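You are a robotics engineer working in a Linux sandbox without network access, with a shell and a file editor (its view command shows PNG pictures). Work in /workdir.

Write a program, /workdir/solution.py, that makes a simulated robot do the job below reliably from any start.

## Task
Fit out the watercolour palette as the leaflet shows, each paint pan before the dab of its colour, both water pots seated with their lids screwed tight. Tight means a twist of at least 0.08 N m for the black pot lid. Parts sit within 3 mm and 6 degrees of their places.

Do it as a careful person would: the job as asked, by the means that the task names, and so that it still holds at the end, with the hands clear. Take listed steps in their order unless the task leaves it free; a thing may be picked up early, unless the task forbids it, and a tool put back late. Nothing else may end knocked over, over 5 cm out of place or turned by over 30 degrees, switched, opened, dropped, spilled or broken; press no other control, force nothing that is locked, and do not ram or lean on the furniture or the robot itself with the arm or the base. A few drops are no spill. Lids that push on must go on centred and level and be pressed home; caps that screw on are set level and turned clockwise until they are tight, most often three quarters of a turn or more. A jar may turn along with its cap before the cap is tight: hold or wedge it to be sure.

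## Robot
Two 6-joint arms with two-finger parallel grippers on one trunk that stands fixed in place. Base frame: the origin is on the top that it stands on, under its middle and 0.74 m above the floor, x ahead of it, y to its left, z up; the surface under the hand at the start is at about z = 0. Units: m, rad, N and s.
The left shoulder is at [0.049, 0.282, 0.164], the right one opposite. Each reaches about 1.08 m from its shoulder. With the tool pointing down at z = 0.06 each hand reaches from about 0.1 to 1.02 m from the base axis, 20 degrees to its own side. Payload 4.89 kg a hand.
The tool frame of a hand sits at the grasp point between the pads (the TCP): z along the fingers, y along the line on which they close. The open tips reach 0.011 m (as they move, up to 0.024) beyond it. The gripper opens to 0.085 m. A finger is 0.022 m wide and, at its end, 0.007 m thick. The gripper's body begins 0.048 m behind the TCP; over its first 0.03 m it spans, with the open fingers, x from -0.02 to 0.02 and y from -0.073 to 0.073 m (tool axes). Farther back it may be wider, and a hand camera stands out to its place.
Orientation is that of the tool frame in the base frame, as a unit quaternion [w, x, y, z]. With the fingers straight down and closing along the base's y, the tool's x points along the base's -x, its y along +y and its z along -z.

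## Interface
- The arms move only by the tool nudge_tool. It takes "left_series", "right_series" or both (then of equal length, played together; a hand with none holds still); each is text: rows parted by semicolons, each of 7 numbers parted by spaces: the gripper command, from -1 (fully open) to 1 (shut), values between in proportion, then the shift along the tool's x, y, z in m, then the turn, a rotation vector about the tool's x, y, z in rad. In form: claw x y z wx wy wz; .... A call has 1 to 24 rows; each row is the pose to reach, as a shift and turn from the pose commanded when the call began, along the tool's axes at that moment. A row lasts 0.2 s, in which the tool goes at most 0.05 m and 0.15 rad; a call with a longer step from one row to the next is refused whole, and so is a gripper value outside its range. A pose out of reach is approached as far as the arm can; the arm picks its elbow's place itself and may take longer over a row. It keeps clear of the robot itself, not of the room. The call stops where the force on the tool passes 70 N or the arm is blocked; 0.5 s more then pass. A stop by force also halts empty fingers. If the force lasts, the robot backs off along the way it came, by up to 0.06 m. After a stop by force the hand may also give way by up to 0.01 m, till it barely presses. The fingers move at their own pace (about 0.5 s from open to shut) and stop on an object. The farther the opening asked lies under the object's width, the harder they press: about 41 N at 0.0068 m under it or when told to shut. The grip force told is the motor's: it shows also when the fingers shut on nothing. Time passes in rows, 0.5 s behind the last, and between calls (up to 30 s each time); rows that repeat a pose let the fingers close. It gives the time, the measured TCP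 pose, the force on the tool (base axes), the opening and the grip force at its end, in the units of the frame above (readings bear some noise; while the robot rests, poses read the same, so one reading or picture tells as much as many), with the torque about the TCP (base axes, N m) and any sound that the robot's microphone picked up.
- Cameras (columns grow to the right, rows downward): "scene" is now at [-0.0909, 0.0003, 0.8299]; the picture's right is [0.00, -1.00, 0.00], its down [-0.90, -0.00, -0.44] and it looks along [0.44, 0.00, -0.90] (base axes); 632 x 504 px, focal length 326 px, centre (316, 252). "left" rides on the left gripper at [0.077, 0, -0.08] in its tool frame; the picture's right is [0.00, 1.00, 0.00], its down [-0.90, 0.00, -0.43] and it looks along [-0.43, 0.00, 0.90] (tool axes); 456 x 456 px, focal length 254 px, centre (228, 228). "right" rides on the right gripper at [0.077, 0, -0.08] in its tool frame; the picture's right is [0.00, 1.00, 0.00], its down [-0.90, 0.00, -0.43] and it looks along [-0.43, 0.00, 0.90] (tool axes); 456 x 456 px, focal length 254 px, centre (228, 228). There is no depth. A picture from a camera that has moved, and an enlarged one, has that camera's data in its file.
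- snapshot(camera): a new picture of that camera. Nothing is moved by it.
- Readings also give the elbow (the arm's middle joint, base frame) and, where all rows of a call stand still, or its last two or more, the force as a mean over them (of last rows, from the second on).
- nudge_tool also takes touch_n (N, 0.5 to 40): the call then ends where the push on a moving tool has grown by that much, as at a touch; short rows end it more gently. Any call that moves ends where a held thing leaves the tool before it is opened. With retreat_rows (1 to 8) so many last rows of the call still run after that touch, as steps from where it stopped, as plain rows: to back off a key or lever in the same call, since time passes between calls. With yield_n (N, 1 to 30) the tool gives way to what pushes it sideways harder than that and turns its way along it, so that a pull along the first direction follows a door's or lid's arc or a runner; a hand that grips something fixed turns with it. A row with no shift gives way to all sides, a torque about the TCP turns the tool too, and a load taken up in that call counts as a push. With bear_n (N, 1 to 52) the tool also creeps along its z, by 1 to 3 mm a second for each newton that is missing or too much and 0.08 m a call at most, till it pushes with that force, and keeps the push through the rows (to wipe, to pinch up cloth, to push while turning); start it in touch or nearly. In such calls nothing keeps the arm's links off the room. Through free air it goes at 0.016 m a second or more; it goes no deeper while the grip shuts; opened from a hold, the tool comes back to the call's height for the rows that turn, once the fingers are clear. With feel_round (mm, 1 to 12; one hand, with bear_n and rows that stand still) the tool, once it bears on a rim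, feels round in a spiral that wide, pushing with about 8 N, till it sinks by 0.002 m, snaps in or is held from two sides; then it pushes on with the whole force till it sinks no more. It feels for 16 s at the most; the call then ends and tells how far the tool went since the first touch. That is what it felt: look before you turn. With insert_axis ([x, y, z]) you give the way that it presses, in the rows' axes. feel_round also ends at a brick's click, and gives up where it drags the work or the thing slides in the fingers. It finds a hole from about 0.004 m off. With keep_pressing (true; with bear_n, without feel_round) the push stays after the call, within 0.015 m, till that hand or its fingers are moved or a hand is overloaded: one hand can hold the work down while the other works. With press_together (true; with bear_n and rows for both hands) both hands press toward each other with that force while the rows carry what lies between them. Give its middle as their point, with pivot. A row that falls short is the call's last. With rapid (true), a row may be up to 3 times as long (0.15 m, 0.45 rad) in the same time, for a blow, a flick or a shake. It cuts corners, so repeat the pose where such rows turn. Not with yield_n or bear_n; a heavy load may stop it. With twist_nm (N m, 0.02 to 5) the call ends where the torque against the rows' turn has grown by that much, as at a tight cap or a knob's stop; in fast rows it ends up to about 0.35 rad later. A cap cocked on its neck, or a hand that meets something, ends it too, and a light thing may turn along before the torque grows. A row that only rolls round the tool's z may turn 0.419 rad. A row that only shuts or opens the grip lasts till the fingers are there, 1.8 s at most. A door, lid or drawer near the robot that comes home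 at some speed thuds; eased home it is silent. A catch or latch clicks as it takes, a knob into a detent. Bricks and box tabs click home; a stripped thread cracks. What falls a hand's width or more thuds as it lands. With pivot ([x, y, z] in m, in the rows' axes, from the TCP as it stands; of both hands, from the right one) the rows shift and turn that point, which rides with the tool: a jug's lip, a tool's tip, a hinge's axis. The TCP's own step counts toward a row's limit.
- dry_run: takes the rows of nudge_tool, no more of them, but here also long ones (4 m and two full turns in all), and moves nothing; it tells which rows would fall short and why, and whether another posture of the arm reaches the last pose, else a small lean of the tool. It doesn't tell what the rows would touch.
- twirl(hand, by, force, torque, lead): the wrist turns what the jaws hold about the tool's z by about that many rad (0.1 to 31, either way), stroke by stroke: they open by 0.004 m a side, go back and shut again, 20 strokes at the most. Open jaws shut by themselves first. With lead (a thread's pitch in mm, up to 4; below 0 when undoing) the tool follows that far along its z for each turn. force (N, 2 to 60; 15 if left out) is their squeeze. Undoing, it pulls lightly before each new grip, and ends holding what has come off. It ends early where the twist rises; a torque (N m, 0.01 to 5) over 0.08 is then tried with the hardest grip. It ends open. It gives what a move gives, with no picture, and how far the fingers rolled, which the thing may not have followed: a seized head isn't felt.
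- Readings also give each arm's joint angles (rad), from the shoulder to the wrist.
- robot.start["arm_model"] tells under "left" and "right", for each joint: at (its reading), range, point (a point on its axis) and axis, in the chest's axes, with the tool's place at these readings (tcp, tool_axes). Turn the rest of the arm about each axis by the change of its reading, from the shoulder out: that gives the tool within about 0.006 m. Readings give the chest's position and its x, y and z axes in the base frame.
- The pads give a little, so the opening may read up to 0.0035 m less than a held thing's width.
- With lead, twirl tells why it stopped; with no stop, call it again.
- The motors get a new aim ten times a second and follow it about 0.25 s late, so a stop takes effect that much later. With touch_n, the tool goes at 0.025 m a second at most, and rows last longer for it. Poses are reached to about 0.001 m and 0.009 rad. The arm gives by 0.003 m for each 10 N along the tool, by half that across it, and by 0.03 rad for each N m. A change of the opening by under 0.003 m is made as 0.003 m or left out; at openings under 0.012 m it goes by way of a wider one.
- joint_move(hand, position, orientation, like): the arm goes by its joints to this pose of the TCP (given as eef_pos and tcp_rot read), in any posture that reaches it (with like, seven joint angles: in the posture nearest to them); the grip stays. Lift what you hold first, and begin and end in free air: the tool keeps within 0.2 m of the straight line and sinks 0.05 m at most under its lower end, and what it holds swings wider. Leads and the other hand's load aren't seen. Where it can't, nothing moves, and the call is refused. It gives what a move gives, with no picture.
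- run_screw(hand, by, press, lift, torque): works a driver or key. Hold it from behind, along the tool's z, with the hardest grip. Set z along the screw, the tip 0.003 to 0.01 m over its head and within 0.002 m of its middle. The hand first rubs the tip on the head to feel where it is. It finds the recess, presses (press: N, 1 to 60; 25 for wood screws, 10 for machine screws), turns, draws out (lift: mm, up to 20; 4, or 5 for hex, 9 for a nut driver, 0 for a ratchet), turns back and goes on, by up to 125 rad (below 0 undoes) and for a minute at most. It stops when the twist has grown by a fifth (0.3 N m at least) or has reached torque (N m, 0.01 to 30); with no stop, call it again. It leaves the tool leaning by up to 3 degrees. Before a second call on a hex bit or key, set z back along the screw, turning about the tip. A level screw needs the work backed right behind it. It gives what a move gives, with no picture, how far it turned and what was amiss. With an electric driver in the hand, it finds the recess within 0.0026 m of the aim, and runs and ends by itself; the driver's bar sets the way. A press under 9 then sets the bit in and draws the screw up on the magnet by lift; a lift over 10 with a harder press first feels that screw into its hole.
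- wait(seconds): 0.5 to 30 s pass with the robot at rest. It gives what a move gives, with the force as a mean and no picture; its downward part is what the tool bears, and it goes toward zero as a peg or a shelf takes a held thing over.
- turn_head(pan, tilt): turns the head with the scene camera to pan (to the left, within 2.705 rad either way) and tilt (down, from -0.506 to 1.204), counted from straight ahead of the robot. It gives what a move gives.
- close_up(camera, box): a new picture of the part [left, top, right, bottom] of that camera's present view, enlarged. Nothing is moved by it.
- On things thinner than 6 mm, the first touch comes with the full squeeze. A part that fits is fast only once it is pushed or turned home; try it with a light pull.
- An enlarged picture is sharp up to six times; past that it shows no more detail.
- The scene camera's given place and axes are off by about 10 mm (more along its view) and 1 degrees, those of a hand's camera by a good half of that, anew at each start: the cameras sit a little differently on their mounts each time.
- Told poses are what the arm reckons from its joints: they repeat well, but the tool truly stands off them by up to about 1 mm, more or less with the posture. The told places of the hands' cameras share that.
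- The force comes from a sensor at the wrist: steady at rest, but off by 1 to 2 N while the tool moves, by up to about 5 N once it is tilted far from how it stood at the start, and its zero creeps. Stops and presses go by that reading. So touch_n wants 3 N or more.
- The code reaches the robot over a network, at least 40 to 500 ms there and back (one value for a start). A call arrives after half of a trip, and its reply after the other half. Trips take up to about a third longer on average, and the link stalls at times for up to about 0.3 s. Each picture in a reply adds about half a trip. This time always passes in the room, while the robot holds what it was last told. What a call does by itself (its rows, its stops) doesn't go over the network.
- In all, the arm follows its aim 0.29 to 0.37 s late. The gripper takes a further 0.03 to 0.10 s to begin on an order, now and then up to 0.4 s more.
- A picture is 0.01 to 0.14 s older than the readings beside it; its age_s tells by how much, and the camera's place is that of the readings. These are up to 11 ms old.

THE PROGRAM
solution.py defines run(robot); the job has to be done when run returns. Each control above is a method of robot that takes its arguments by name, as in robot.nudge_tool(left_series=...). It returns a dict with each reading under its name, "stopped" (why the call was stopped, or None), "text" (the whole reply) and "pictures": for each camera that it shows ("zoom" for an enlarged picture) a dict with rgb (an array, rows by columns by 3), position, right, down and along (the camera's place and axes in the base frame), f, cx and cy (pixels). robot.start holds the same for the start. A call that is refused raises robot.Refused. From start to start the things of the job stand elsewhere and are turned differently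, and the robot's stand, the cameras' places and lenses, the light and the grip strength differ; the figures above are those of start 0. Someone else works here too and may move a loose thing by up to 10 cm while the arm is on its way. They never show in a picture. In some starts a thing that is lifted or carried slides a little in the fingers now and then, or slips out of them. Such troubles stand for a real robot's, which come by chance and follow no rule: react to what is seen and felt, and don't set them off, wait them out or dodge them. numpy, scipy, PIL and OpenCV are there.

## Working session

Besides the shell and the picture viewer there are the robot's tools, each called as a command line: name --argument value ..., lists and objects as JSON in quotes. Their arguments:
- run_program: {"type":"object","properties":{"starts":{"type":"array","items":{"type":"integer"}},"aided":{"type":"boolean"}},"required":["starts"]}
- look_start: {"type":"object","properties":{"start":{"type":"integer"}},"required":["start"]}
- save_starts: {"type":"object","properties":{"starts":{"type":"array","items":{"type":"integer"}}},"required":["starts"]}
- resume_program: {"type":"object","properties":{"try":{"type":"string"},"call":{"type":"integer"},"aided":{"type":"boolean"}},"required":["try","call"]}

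Start 0 reads:
t: 0.0
left_eef_pos: [0.577, 0.2455, 0.2434]
left_tcp_rot: [0.0, 0.0, 1.0, 0.0]
left_force: [0.0, 0.0, 0.0]
left_ft_torque: [0.0, 0.0, 0.0]
left_gripper_width: 0.0853
left_grip_force: 0.0
left_joint angles: [0.077, 0.119, 0.0, 1.712, 1.831, 1.571, 0.079]
left_elbow: [0.1089, 0.4089, 0.5862]
right_eef_pos: [0.5938, -0.1671, 0.2524]
right_tcp_rot: [0.0, 0.0, 1.0, 0.0]
right_force: [0.0, 0.0, 0.0]
right_ft_torque: [0.0, 0.0, 0.0]
right_gripper_width: 0.0853
right_grip_force: 0.0
right_joint angles: [0.213, 0.218, 0.0, 1.569, 1.787, 1.571, 0.213]
right_elbow: [0.1491, -0.3939, 0.5791]
chest position: [0.0, -0.0001, 0.164]
chest axes: [[1.0, 0.0, 0.0], [0.0, 1.0, 0.0], [0.0, 0.0, 1.0]]
head pan, tilt: [0.005, 1.112]
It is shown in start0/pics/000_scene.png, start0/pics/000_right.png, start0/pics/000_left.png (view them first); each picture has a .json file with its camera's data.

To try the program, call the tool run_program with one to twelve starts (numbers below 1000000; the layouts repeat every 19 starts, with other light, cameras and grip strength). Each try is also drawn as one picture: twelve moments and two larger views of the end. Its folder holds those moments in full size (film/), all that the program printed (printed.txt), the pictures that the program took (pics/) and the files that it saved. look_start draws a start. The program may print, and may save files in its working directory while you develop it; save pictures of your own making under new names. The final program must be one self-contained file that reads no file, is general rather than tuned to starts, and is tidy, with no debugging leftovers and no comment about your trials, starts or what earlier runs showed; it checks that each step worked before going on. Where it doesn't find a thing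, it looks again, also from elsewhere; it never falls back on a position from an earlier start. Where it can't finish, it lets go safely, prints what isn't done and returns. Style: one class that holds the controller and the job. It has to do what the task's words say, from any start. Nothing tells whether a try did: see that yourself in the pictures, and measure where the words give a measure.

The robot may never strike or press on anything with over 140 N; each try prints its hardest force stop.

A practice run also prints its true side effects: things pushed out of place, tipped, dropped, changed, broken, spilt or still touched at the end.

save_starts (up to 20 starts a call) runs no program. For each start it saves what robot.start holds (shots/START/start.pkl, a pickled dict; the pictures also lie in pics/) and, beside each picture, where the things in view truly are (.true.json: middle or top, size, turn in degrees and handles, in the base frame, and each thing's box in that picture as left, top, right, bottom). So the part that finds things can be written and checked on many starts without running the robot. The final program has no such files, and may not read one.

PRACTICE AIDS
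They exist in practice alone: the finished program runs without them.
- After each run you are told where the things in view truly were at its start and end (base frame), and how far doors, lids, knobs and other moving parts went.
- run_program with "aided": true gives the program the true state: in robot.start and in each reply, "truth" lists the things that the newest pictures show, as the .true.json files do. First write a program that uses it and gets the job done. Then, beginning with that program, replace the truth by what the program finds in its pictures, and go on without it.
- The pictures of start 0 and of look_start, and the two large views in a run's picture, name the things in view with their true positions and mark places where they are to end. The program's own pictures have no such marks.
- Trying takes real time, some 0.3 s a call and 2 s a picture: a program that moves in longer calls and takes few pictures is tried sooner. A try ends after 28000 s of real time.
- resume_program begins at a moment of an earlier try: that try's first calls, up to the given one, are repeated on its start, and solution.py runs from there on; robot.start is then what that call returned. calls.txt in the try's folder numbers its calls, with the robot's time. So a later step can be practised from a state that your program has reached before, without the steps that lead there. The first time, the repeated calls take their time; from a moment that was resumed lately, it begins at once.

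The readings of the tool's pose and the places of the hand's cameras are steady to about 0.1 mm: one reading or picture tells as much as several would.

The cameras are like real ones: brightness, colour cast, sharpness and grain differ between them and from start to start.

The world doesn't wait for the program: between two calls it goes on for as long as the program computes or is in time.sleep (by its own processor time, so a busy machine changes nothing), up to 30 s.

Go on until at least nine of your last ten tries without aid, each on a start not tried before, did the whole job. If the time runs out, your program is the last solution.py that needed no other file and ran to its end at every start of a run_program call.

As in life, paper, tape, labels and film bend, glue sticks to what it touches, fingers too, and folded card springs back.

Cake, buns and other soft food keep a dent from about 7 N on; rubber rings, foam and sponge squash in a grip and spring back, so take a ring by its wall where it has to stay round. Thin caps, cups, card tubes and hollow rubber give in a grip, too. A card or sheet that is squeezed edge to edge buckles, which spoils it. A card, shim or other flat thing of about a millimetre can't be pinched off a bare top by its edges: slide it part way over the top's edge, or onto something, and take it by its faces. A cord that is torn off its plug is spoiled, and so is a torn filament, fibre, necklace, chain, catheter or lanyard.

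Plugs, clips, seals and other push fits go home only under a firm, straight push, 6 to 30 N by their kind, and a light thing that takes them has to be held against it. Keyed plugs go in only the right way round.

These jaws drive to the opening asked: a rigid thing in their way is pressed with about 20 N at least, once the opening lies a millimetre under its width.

```bash
cd /workdir; ls -laR . | head -50; cat start0/pics/*.json; nproc; free -g; python3 -c "import cv2, scipy, numpy; print(cv2.__version__, scipy.__version__, numpy.__version__)"; pip list 2>/dev/null
```

```text
.:
total 16
drwxr-xr-x  4 agent agent 4096 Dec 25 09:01 .
drwxr-xr-x 22 root  root  4096 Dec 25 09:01 ..
drwxr-xr-x  2 agent agent 4096 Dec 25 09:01 pics
drwxr-xr-x  3 agent agent 4096 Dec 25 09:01 start0

./pics:
total 8
drwxr-xr-x 2 agent agent 4096 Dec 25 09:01 .
drwxr-xr-x 4 agent agent 4096 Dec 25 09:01 ..

./start0:
total 12
drwxr-xr-x 3 agent agent 4096 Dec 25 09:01 .
drwxr-xr-x 4 agent agent 4096 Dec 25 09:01 ..
drwxr-xr-x 2 agent agent 4096 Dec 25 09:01 pics

./start0/pics:
total 1064
drwxr-xr-x 2 agent agent   4096 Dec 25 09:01 .
drwxr-xr-x 3 agent agent   4096 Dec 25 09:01 ..
-rw-r--r-- 1 agent agent    196 Jan  1  1970 000_left.json
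-rw-r--r-- 1 agent agent 275142 Jan  1  1970 000_left.png
-rw-r--r-- 1 agent agent    198 Jan  1  1970 000_right.json
-rw-r--r-- 1 agent agent 299458 Jan  1  1970 000_right.png
-rw-r--r-- 1 agent agent    196 Jan  1  1970 000_scene.json
-rw-r--r-- 1 agent agent 486292 Jan  1  1970 000_scene.png
{"position": [0.4994, 0.2459, 0.3235], "right": [-0.002, 1.0, -0.0026], "down": [0.9024, 0.0029, 0.4311], "along": [0.4311, -0.0014, -0.9024], "f": 253.6, "cx": 228.0, "cy": 228.0, "age_s": 0.019}{"position": [0.5169, -0.1674, 0.3327], "right": [-0.0016, 1.0, -0.0021], "down": [0.9023, 0.0023, 0.4311], "along": [0.4311, -0.0012, -0.9023], "f": 253.6, "cx": 228.0, "cy": 228.0, "age_s": 0.037}{"position": [-0.0909, 0.0003, 0.8299], "right": [0.0048, -1.0, 0.0], "down": [-0.8963, -0.0043, -0.4435], "along": [0.4435, 0.0021, -0.8963], "f": 325.7, "cx": 316.0, "cy": 252.0, "age_s": 0.035}2
               total        used        free      shared  buff/cache   available
Mem:               3           0           3           0           0           3
Swap:              0           0           0
4.12.0 1.16.1 2.3.5
```

View /workdir/start0/pics/000_scene.png

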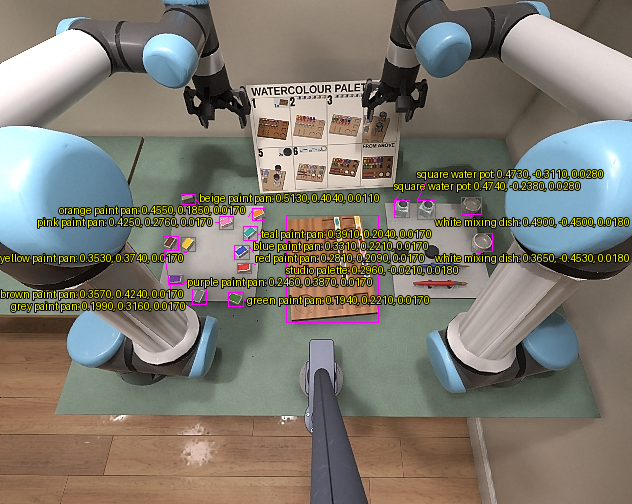

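View /workdir/start0/pics/000_right.png

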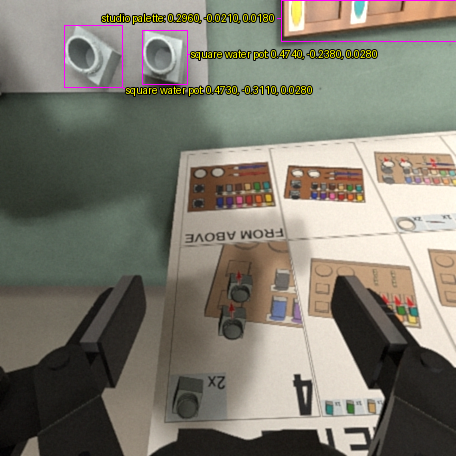

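View /workdir/start0/pics/000_left.png

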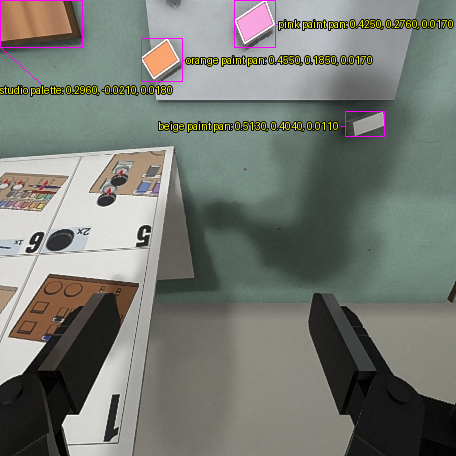

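save_starts --starts '[0,1,2,3,4,5,6,7,8,9,10,11,12,13,14,15,16,17,18]'

```text
shots/0: start.pkl, pics/000_scene.true.json, pics/000_right.true.json, pics/000_left.true.json
shots/1: start.pkl, pics/000_scene.true.json, pics/000_right.true.json, pics/000_left.true.json
shots/2: start.pkl, pics/000_scene.true.json, pics/000_right.true.json, pics/000_left.true.json
shots/3: start.pkl, pics/000_scene.true.json, pics/000_right.true.json, pics/000_left.true.json
shots/4: start.pkl, pics/000_scene.true.json, pics/000_right.true.json, pics/000_left.true.json
shots/5: start.pkl, pics/000_scene.true.json, pics/000_right.true.json, pics/000_left.true.json
shots/6: start.pkl, pics/000_scene.true.json, pics/000_right.true.json, pics/000_left.true.json
shots/7: start.pkl, pics/000_scene.true.json, pics/000_right.true.json, pics/000_left.true.json
shots/8: start.pkl, pics/000_scene.true.json, pics/000_right.true.json, pics/000_left.true.json
shots/9: start.pkl, pics/000_scene.true.json, pics/000_right.true.json, pics/000_left.true.json
shots/10: start.pkl, pics/000_scene.true.json, pics/000_right.true.json, pics/000_left.true.json
shots/11: start.pkl, pics/000_scene.true.json, pics/000_right.true.json, pics/000_left.true.json
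shots/12: start.pkl, pics/000_scene.true.json, pics/000_right.true.json, pics/000_left.true.json
shots/13: start.pkl, pics/000_scene.true.json, pics/000_right.true.json, pics/000_left.true.json
shots/14: start.pkl, pics/000_scene.true.json, pics/000_right.true.json, pics/000_left.true.json
shots/15: start.pkl, pics/000_scene.true.json, pics/000_right.true.json, pics/000_left.true.json
shots/16: start.pkl, pics/000_scene.true.json, pics/000_right.true.json, pics/000_left.true.json
shots/17: start.pkl, pics/000_scene.true.json, pics/000_right.true.json, pics/000_left.true.json
shots/18: start.pkl, pics/000_scene.true.json, pics/000_right.true.json, pics/000_left.true.json
```

look_start --start 1

```text
t: 0.0
left_eef_pos: [0.5807, 0.2406, 0.2728]
left_tcp_rot: [0.0, -0.001, 1.0, 0.0]
left_force: [0.0, 0.0, 0.0]
left_ft_torque: [0.0, 0.0, 0.0]
left_gripper_width: 0.0851
left_grip_force: 0.0
left_joint angles: [0.086, 0.115, 0.0, 1.639, 1.754, 1.571, 0.087]
left_elbow: [0.1082, 0.4089, 0.586]
right_eef_pos: [0.5245, -0.1991, 0.3269]
right_tcp_rot: [0.001, 0.0, 1.0, 0.0]
right_force: [0.0, 0.0, 0.0]
right_ft_torque: [0.0, 0.0, 0.0]
right_gripper_width: 0.0851
right_grip_force: 0.1
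right_joint angles: [0.18, 0.01, 0.0, 1.611, 1.623, 1.571, 0.18]
right_elbow: [0.0641, -0.4121, 0.5889]
chest position: [-0.0002, -0.0001, 0.1641]
chest axes: [[1.0, 0.0004, 0.0], [-0.0004, 1.0, 0.0], [0.0, 0.0, 1.0]]
head pan, tilt: [-0.077, 1.065]
pictures: runs/002_start1/pics/000_scene.png, runs/002_start1/pics/000_right.png, runs/002_start1/pics/000_left.png
```

```bash
cd /workdir; python3 -c "
import json,pickle
for c in ['scene']:
    d=json.load(open('shots/0/pics/000_%s.true.json'%c))
    print(type(d))
    for x in (d if isinstance(d,list) else d.items()): print(x)
s=pickle.load(open('shots/0/start.pkl','rb'))
for k,v in s.items():
    if k!='pictures': print(k,v)
"
```

```text
<class 'dict'>
('time_s', 0.0)
('things', [{'name': 'studio palette', 'centre': [0.296, -0.021, 0.018], 'size': [0.296, 0.22, 0.036], 'yaw': -174.0, 'tilt': 0, 'foot_top_z': [0.0, 0.036], 'box': [286, 215, 378, 322]}, {'name': 'yellow paint pan', 'centre': [0.353, 0.374, 0.017], 'size': [0.021, 0.032, 0.015], 'yaw': -118.0, 'tilt': 0, 'foot_top_z': [0.009, 0.024], 'box': [181, 237, 195, 251]}, {'name': 'orange paint pan', 'centre': [0.455, 0.185, 0.017], 'size': [0.021, 0.032, 0.015], 'yaw': 30.0, 'tilt': 0, 'foot_top_z': [0.009, 0.024], 'box': [252, 208, 265, 220]}, {'name': 'red paint pan', 'centre': [0.281, 0.209, 0.017], 'size': [0.021, 0.032, 0.015], 'yaw': 8.0, 'tilt': 0, 'foot_top_z': [0.009, 0.024], 'box': [237, 263, 251, 273]}, {'name': 'pink paint pan', 'centre': [0.425, 0.276, 0.017], 'size': [0.021, 0.032, 0.015], 'yaw': 28.0, 'tilt': 0, 'foot_top_z': [0.009, 0.024], 'box': [219, 216, 233, 229]}, {'name': 'purple paint pan', 'centre': [0.246, 0.387, 0.017], 'size': [0.021, 0.032, 0.015], 'yaw': -178.0, 'tilt': 0, 'foot_top_z': [0.009, 0.024], 'box': [168, 275, 183, 284]},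 {'name': 'blue paint pan', 'centre': [0.331, 0.221, 0.017], 'size': [0.021, 0.032, 0.015], 'yaw': 43.0, 'tilt': 0, 'foot_top_z': [0.009, 0.024], 'box': [234, 245, 249, 259]}, {'name': 'teal paint pan', 'centre': [0.391, 0.204, 0.017], 'size': [0.021, 0.032, 0.015], 'yaw': -132.0, 'tilt': 0, 'foot_top_z': [0.009, 0.024], 'box': [243, 226, 257, 240]}, {'name': 'green paint pan', 'centre': [0.194, 0.221, 0.017], 'size': [0.021, 0.032, 0.015], 'yaw': -22.0, 'tilt': 0, 'foot_top_z': [0.009, 0.024], 'box': [228, 292, 243, 306]}, {'name': 'beige paint pan', 'centre': [0.513, 0.404, 0.011], 'size': [0.021, 0.032, 0.015], 'yaw': 23.0, 'tilt': 90, 'foot_top_z': [0.0, 0.021], 'box': [181, 194, 195, 204]}, {'name': 'brown paint pan', 'centre': [0.357, 0.424, 0.017], 'size': [0.021, 0.032, 0.015], 'yaw': -111.0, 'tilt': 0, 'foot_top_z': [0.009, 0.024], 'box': [163, 236, 178, 250]}, {'name': 'grey paint pan', 'centre': [0.199, 0.316, 0.017], 'size': [0.021, 0.032, 0.015], 'yaw': -105.0, 'tilt': 0, 'foot_top_z': [0.009, 0.024], 'box': [192, 289, 206, 304]}, {'name': 'square water pot', 'centre': [0.474, -0.238, 0.028], 'size': [0.036, 0.036, 0.038], 'yaw': -103.0, 'tilt': 0, 'foot_top_z': [0.009, 0.047], 'box': [394, 200, 409, 217]}, {'name': 'white mixing dish', 'centre': [0.49, -0.45, 0.018], 'size': [0.05, 0.05, 0.018], 'yaw': -117.0, 'tilt': 0, 'foot_top_z': [0.009, 0.027], 'box': [461, 197, 481, 214]}, {'name': 'square water pot', 'centre': [0.473, -0.311, 0.028], 'size': [0.036, 0.036, 0.038], 'yaw': 56.0, 'tilt': 0, 'foot_top_z': [0.009, 0.047], 'box': [417, 200, 435, 219]}, {'name': 'white mixing dish', 'centre': [0.365, -0.453, 0.018], 'size': [0.05, 0.05, 0.018], 'yaw': -170.0, 'tilt': 0, 'foot_top_z': [0.009, 0.027], 'box': [471, 233, 492, 251]}])
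stopped None
text t: 0.0
left_eef_pos: [0.577, 0.2455, 0.2434]
left_tcp_rot: [0.0, 0.0, 1.0, 0.0]
left_force: [0.0, 0.0, 0.0]
left_ft_torque: [0.0, 0.0, 0.0]
left_gripper_width: 0.0853
left_grip_force: 0.0
left_joint angles: [0.077, 0.119, 0.0, 1.712, 1.831, 1.571, 0.079]
left_elbow: [0.1089, 0.4089, 0.5862]
right_eef_pos: [0.5938, -0.1671, 0.2524]
right_tcp_rot: [0.0, 0.0, 1.0, 0.0]
right_force: [0.0, 0.0, 0.0]
right_ft_torque: [0.0, 0.0, 0.0]
right_gripper_width: 0.0853
right_grip_force: 0.0
right_joint angles: [0.213, 0.218, 0.0, 1.569, 1.787, 1.571, 0.213]
right_elbow: [0.1491, -0.3939, 0.5791]
chest position: [0.0, -0.0001, 0.164]
chest axes: [[1.0, 0.0, 0.0], [0.0, 1.0, 0.0], [0.0, 0.0, 1.0]]
head pan, tilt: [0.005, 1.112]
t 0.0
left_eef_pos [0.577, 0.2455, 0.2434]
left_tcp_rot [0.0, 0.0, 1.0, 0.0]
left_force [0.0, 0.0, 0.0]
left_ft_torque [0.0, 0.0, 0.0]
left_gripper_width 0.0853
left_grip_force 0.0
left_joint angles [0.077, 0.119, 0.0, 1.712, 1.831, 1.571, 0.079]
left_elbow [0.1089, 0.4089, 0.5862]
right_eef_pos [0.5938, -0.1671, 0.2524]
right_tcp_rot [0.0, 0.0, 1.0, 0.0]
right_force [0.0, 0.0, 0.0]
right_ft_torque [0.0, 0.0, 0.0]
right_gripper_width 0.0853
right_grip_force 0.0
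right_joint angles [0.213, 0.218, 0.0, 1.569, 1.787, 1.571, 0.213]
right_elbow [0.1491, -0.3939, 0.5791]
chest position [0.0, -0.0001, 0.164]
chest axes [[1.0, 0.0, 0.0], [0.0, 1.0, 0.0], [0.0, 0.0, 1.0]]
head pan, tilt [0.005, 1.112]
arm_model {'left': {'at': [0.07732, 0.11816, 0.0, 1.71269, 1.83102, 1.57027, 0.07767], 'range': [[-2.96706, 2.96706], [-1.65806, 1.95477], [0.0, 0.0], [0.03491, 2.86234], [-1.15192, 4.76475], [-2.96706, 2.96706], [-3.05433, 3.05433]], 'point': [[0.06, 0.42, 0.0], [0.0493, 0.2824, 0.0], [0.0493, 0.2824, 0.0], [0.1094, 0.4092, 0.4221], [0.4871, 0.3799, 0.3213], [0.4773, 0.2533, 0.3213], [0.577, 0.2455, 0.2214]], 'axis': [[0.0, 0.0, -1.0], [0.0772, 0.997, 0.0], [0.0, 0.0, 0.0], [0.0772, 0.997, 0.0], [-0.0772, -0.997, 0.0], [0.997, -0.0772, 0.0003], [-0.0003, 0.0005, 1.0]], 'slides': [False, False, False, False, False, False, False], 'tcp': [0.5771, 0.2455, 0.0793], 'tool_axes': [[-1.0, -0.0004, -0.0003], [-0.0004, 1.0, -0.0005], [0.0003, -0.0005, -1.0]]}, 'right': {'at': [0.2138, 0.21904, 0.0, 1.5687, 1.78774, 1.5708, 0.21363], 'range': [[-2.96706, 2.96706], [-1.65806, 1.95477], [0.0, 0.0], [0.03491, 2.86234], [-1.15192, 4.76475], [-2.96706, 2.96706], [-3.05433, 3.05433]], 'point': [[0.06, -0.42, 0.0], [0.0307, -0.2851, 0.0], [0.0307, -0.2851, 0.0], [0.1487, -0.3936, 0.4149], [0.5229, -0.3124, 0.3305], [0.4959, -0.1883, 0.3305], [0.5937, -0.1671, 0.2305]], 'axis': [[0.0, 0.0, 1.0], [-0.2121, 0.9772, 0.0], [0.0, 0.0, 0.0], [-0.2121, 0.9772, 0.0], [0.2121, -0.9772, 0.0], [-0.9772, -0.2121, -0.0001], [0.0002, -0.0001, -1.0]], 'slides': [False, False, False, False, False, False, False], 'tcp': [0.5937, -0.1671, 0.0885], 'tool_axes': [[-1.0, -0.0001, -0.0002], [-0.0001, 1.0, -0.0001], [0.0002, -0.0001, -1.0]]}}
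```

View /workdir/runs/002_start1/pics/000_scene.png

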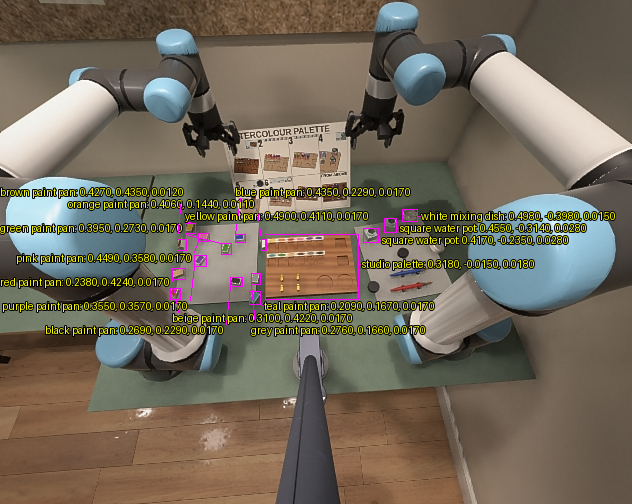

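```bash
cd /workdir; cat > mont.py <<'EOF'
import sys, cv2, numpy as np
def mont(ims, cols, w=None):
    H=max(i.shape[0] for i in ims); W=max(i.shape[1] for i in ims)
    rows=(len(ims)+cols-1)//cols
    out=np.zeros((rows*H,cols*W,3),np.uint8)
    for k,i in enumerate(ims):
        r,c=divmod(k,cols); out[r*H:r*H+i.shape[0],c*W:c*W+i.shape[1]]=i
    return out
if __name__=='__main__':
    cols=int(sys.argv[2]); ims=[cv2.imread(f) for f in sys.argv[3:]]
    cv2.imwrite(sys.argv[1],mont(ims,cols))
EOF
python3 -c "
import pickle,cv2,json
from mont import mont
ims=[]
for s in range(19):
    p=pickle.load(open(f'shots/{s}/start.pkl','rb'))['pictures']['scene']['rgb'][...,::-1]
    im=cv2.resize(p[60:360,110:530],None,fx=1.5,fy=1.5)
    cv2.putText(im,str(s),(5,25),0,0.9,(0,0,255),2)
    ims.append(im)
cv2.imwrite('/tmp/a.png',mont(ims[:9],3));cv2.imwrite('/tmp/b.png',mont(ims[9:],3))
for s in range(19):
    d=json.load(open(f'shots/{s}/pics/000_scene.true.json'))['things']
    print(s,[ (t['centre'],t['size'],t['yaw']) for t in d if 'palette' in t['name']], len([t for t in d if 'paint pan' in t['name']]), [(t['name'],t['tilt']) for t in d if t['tilt']>3], sorted(set(t['name'] for t in d if 'paint pan' not in t['name'])))
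"
cat > solution.py <<'EOF'
def run(robot):
    for box in ([220,60,420,220],[260,200,400,340],[150,180,290,320],[370,180,510,320]):
        r=robot.close_up(camera="scene", box=box)
        print(r["text"])
        print({k:(v['rgb'].shape,v['f'],v['cx'],v['cy']) for k,v in r['pictures'].items()})
EOF
```

```text
0 [([0.296, -0.021, 0.018], [0.296, 0.22, 0.036], -174.0)] 11 [('beige paint pan', 90)] ['square water pot', 'studio palette', 'white mixing dish']
1 [([0.318, -0.015, 0.018], [0.296, 0.22, 0.036], -90.0)] 12 [('orange paint pan', 90), ('brown paint pan', 34), ('white mixing dish', 17)] ['square water pot', 'studio palette', 'white mixing dish']
2 [([0.366, -0.023, 0.018], [0.296, 0.22, 0.036], -94.0)] 12 [('red paint pan', 24), ('teal paint pan', 21), ('grey paint pan', 90), ('white mixing dish', 21)] ['square water pot', 'studio palette', 'white mixing dish']
3 [([0.358, 0.022, 0.018], [0.296, 0.22, 0.036], -179.0)] 11 [('yellow paint pan', 22), ('red paint pan', 32), ('blue paint pan', 29), ('teal paint pan', 29), ('white mixing dish', 17), ('white mixing dish', 18)] ['square water pot', 'studio palette', 'white mixing dish']
4 [([0.326, -0.018, 0.018], [0.296, 0.22, 0.036], -89.0)] 12 [('grey paint pan', 22)] ['square water pot', 'studio palette', 'white mixing dish']
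5 [([0.29, -0.022, 0.018], [0.296, 0.22, 0.036], -86.0)] 11 [('grey paint pan', 90), ('white mixing dish', 21)] ['square water pot', 'studio palette', 'white mixing dish']
6 [([0.301, 0.029, 0.018], [0.296, 0.22, 0.036], -91.0)] 10 [('black paint pan', 22)] ['red watercolour brush', 'square water pot', 'studio palette', 'white mixing dish']
7 [([0.306, -0.025, 0.018], [0.296, 0.22, 0.036], -13.0)] 12 [('pink paint pan', 30), ('teal paint pan', 26), ('beige paint pan', 22)] ['square water pot', 'studio palette', 'white mixing dish']
8 [([0.328, -0.011, 0.018], [0.296, 0.22, 0.036], 176.0)] 11 [('red paint pan', 22), ('teal paint pan', 90), ('green paint pan', 25)] ['square water pot', 'studio palette', 'white mixing dish']
9 [([0.32, -0.029, 0.018], [0.296, 0.22, 0.036], 167.0)] 12 [('blue paint pan', 22), ('green paint pan', 25)] ['square water pot', 'studio palette', 'white mixing dish']
10 [([0.318, 0.085, 0.018], [0.296, 0.22, 0.036], -90.0)] 9 [('black paint pan', 22), ('white mixing dish', 21)] ['blue watercolour brush', 'red watercolour brush', 'square water pot', 'studio palette', 'white mixing dish']
11 [([0.256, -0.023, 0.018], [0.296, 0.22, 0.036], -87.0)] 11 [('orange paint pan', 29), ('teal paint pan', 19), ('green paint pan', 19)] ['square water pot', 'studio palette', 'white mixing dish']
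12 [([0.318, -0.015, 0.018], [0.296, 0.22, 0.036], -90.0)] 12 [('pink paint pan', 28), ('purple paint pan', 22), ('blue paint pan', 20), ('black paint pan', 23), ('square water pot', 15)] ['square water pot', 'studio palette', 'white mixing dish']
13 [([0.379, -0.02, 0.018], [0.296, 0.22, 0.036], 88.0)] 12 [] ['square water pot', 'studio palette', 'white mixing dish']
14 [([0.305, -0.051, 0.018], [0.296, 0.22, 0.036], -180.0)] 12 [('yellow paint pan', 31), ('orange paint pan', 90), ('blue paint pan', 25), ('black paint pan', 90)] ['square water pot', 'studio palette', 'white mixing dish']
15 [([0.289, 0.113, 0.018], [0.296, 0.22, 0.036], -8.0)] 8 [('pink paint pan', 25), ('beige paint pan', 24)] ['black pot lid', 'blue watercolour brush', 'red watercolour brush', 'square water pot', 'studio palette', 'white mixing dish']
16 [([0.301, 0.087, 0.018], [0.296, 0.22, 0.036], -90.0)] 10 [('beige paint pan', 30), ('square water pot', 15)] ['red watercolour brush', 'square water pot', 'studio palette', 'white mixing dish']
17 [([0.325, 0.005, 0.018], [0.296, 0.22, 0.036], -2.0)] 10 [('purple paint pan', 30), ('grey paint pan', 28)] ['red watercolour brush', 'square water pot', 'studio palette', 'white mixing dish']
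18 [([0.25, 0.066, 0.018], [0.296, 0.22, 0.036], -170.0)] 7 [('orange paint pan', 25)] ['black pot lid', 'blue watercolour brush', 'red watercolour brush', 'square water pot', 'studio palette', 'white mixing dish']
```

run_program --starts '[0]'

```text
start 0: the program ran to its end; ended at 1 s after 4 calls; force stops 0; side effects: none; picture: runs/003_start0/film.png
truly, at the start (base frame, m): studio palette middle [0.296, -0.021, 0.018], turned -174.0 degrees; yellow paint pan middle [0.353, 0.374, 0.017], turned -118.0 degrees; orange paint pan middle [0.455, 0.185, 0.017], turned 30.0 degrees; red paint pan middle [0.281, 0.209, 0.017], turned 8.0 degrees; pink paint pan middle [0.425, 0.276, 0.017], turned 28.0 degrees; purple paint pan middle [0.246, 0.387, 0.017], turned -178.0 degrees; blue paint pan middle [0.331, 0.221, 0.017], turned 43.0 degrees; teal paint pan middle [0.391, 0.204, 0.017], turned -132.0 degrees; green paint pan middle [0.194, 0.221, 0.017], turned -22.0 degrees; beige paint pan middle [0.513, 0.404, 0.011], turned 23.0 degrees; brown paint pan middle [0.357, 0.424, 0.017], turned -111.0 degrees; grey paint pan middle [0.199, 0.316, 0.017], turned -105.0 degrees; square water pot middle [0.474, -0.238, 0.028], turned -103.0 degrees; white mixing dish middle [0.49, -0.45, 0.018], turned -117.0 degrees; square water pot middle [0.473, -0.311, 0.028], turned 56.0 degrees; white mixing dish middle [0.365, -0.453, 0.018], turned -170.0 degrees
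truly, at the end (base frame, m): studio palette middle [0.296, -0.021, 0.018], turned -174.0 degrees; yellow paint pan middle [0.353, 0.374, 0.017], turned -118.0 degrees; orange paint pan middle [0.455, 0.185, 0.017], turned 30.0 degrees; red paint pan middle [0.281, 0.209, 0.017], turned 8.0 degrees; pink paint pan middle [0.425, 0.276, 0.017], turned 28.0 degrees; purple paint pan middle [0.246, 0.387, 0.017], turned -178.0 degrees; blue paint pan middle [0.331, 0.221, 0.017], turned 43.0 degrees; teal paint pan middle [0.391, 0.204, 0.017], turned -132.0 degrees; green paint pan middle [0.194, 0.221, 0.017], turned -22.0 degrees; beige paint pan middle [0.513, 0.404, 0.011], turned 23.0 degrees; brown paint pan middle [0.357, 0.424, 0.017], turned -111.0 degrees; grey paint pan middle [0.199, 0.316, 0.017], turned -105.0 degrees; square water pot middle [0.474, -0.238, 0.028], turned -103.0 degrees; white mixing dish middle [0.49, -0.45, 0.018], turned -117.0 degrees; square water pot middle [0.473, -0.311, 0.028], turned 56.0 degrees; white mixing dish middle [0.365, -0.453, 0.018], turned -170.0 degrees
3.15 times; it has an f, cx and cy of its own
{'zoom': ((504, 632, 3), 1026.0, 303.4, 604.8)}
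3.60 times; it has an f, cx and cy of its own
{'zoom': ((504, 632, 3), 1172.6, 265.6, 187.2)}
3.60 times; it has an f, cx and cy of its own
{'zoom': ((504, 632, 3), 1172.6, 661.6, 259.2)}
3.60 times; it has an f, cx and cy of its own
{'zoom': ((504, 632, 3), 1172.6, -130.4, 259.2)}
```

View /tmp/a.png

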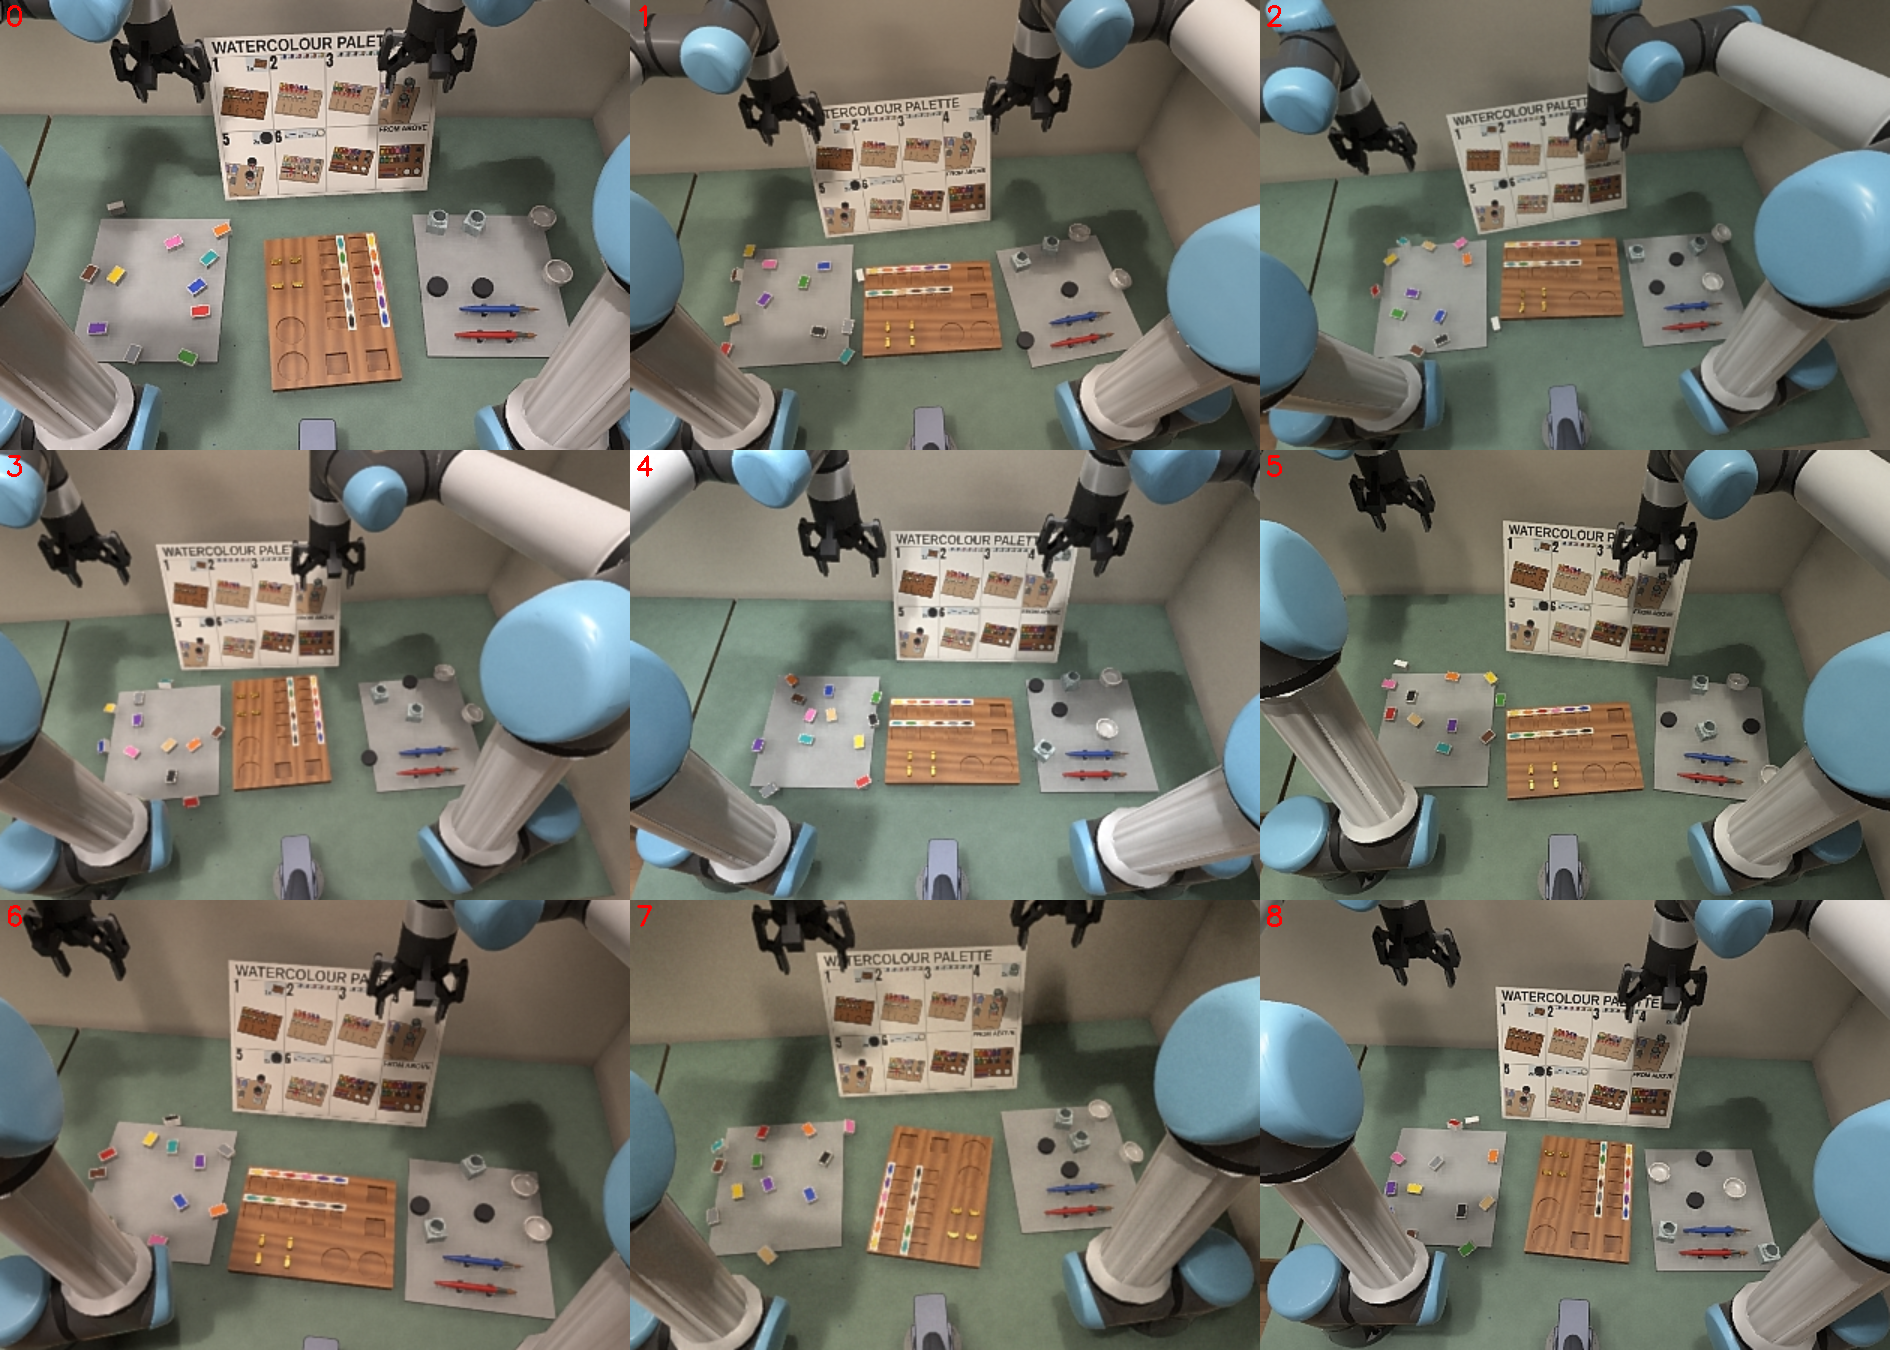

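```bash
cd /workdir; ls -R runs/003_start0; cat runs/003_start0/calls.txt; python3 mont.py /tmp/c.png 2 runs/003_start0/pics/00[1-4]*.png
```

```text
runs/003_start0:
calls.txt
film
film.png
pics
printed.txt
solution.py

runs/003_start0/film:
00_0s.png
01_0s.png
02_0s.png
03_0s.png
04_0s.png
05_0s.png
06_1s.png
07_1s.png
08_1s.png
09_1s.png
10_1s.png
11_1s.png

runs/003_start0/pics:
000_left.json
000_left.png
000_right.json
000_right.png
000_scene.json
000_scene.png
001_zoom.json
001_zoom.png
002_zoom.json
002_zoom.png
003_zoom.json
003_zoom.png
004_zoom.json
004_zoom.png
1 0.1 s close_up
2 0.3 s close_up
3 0.5 s close_up
4 0.7 s close_up
```

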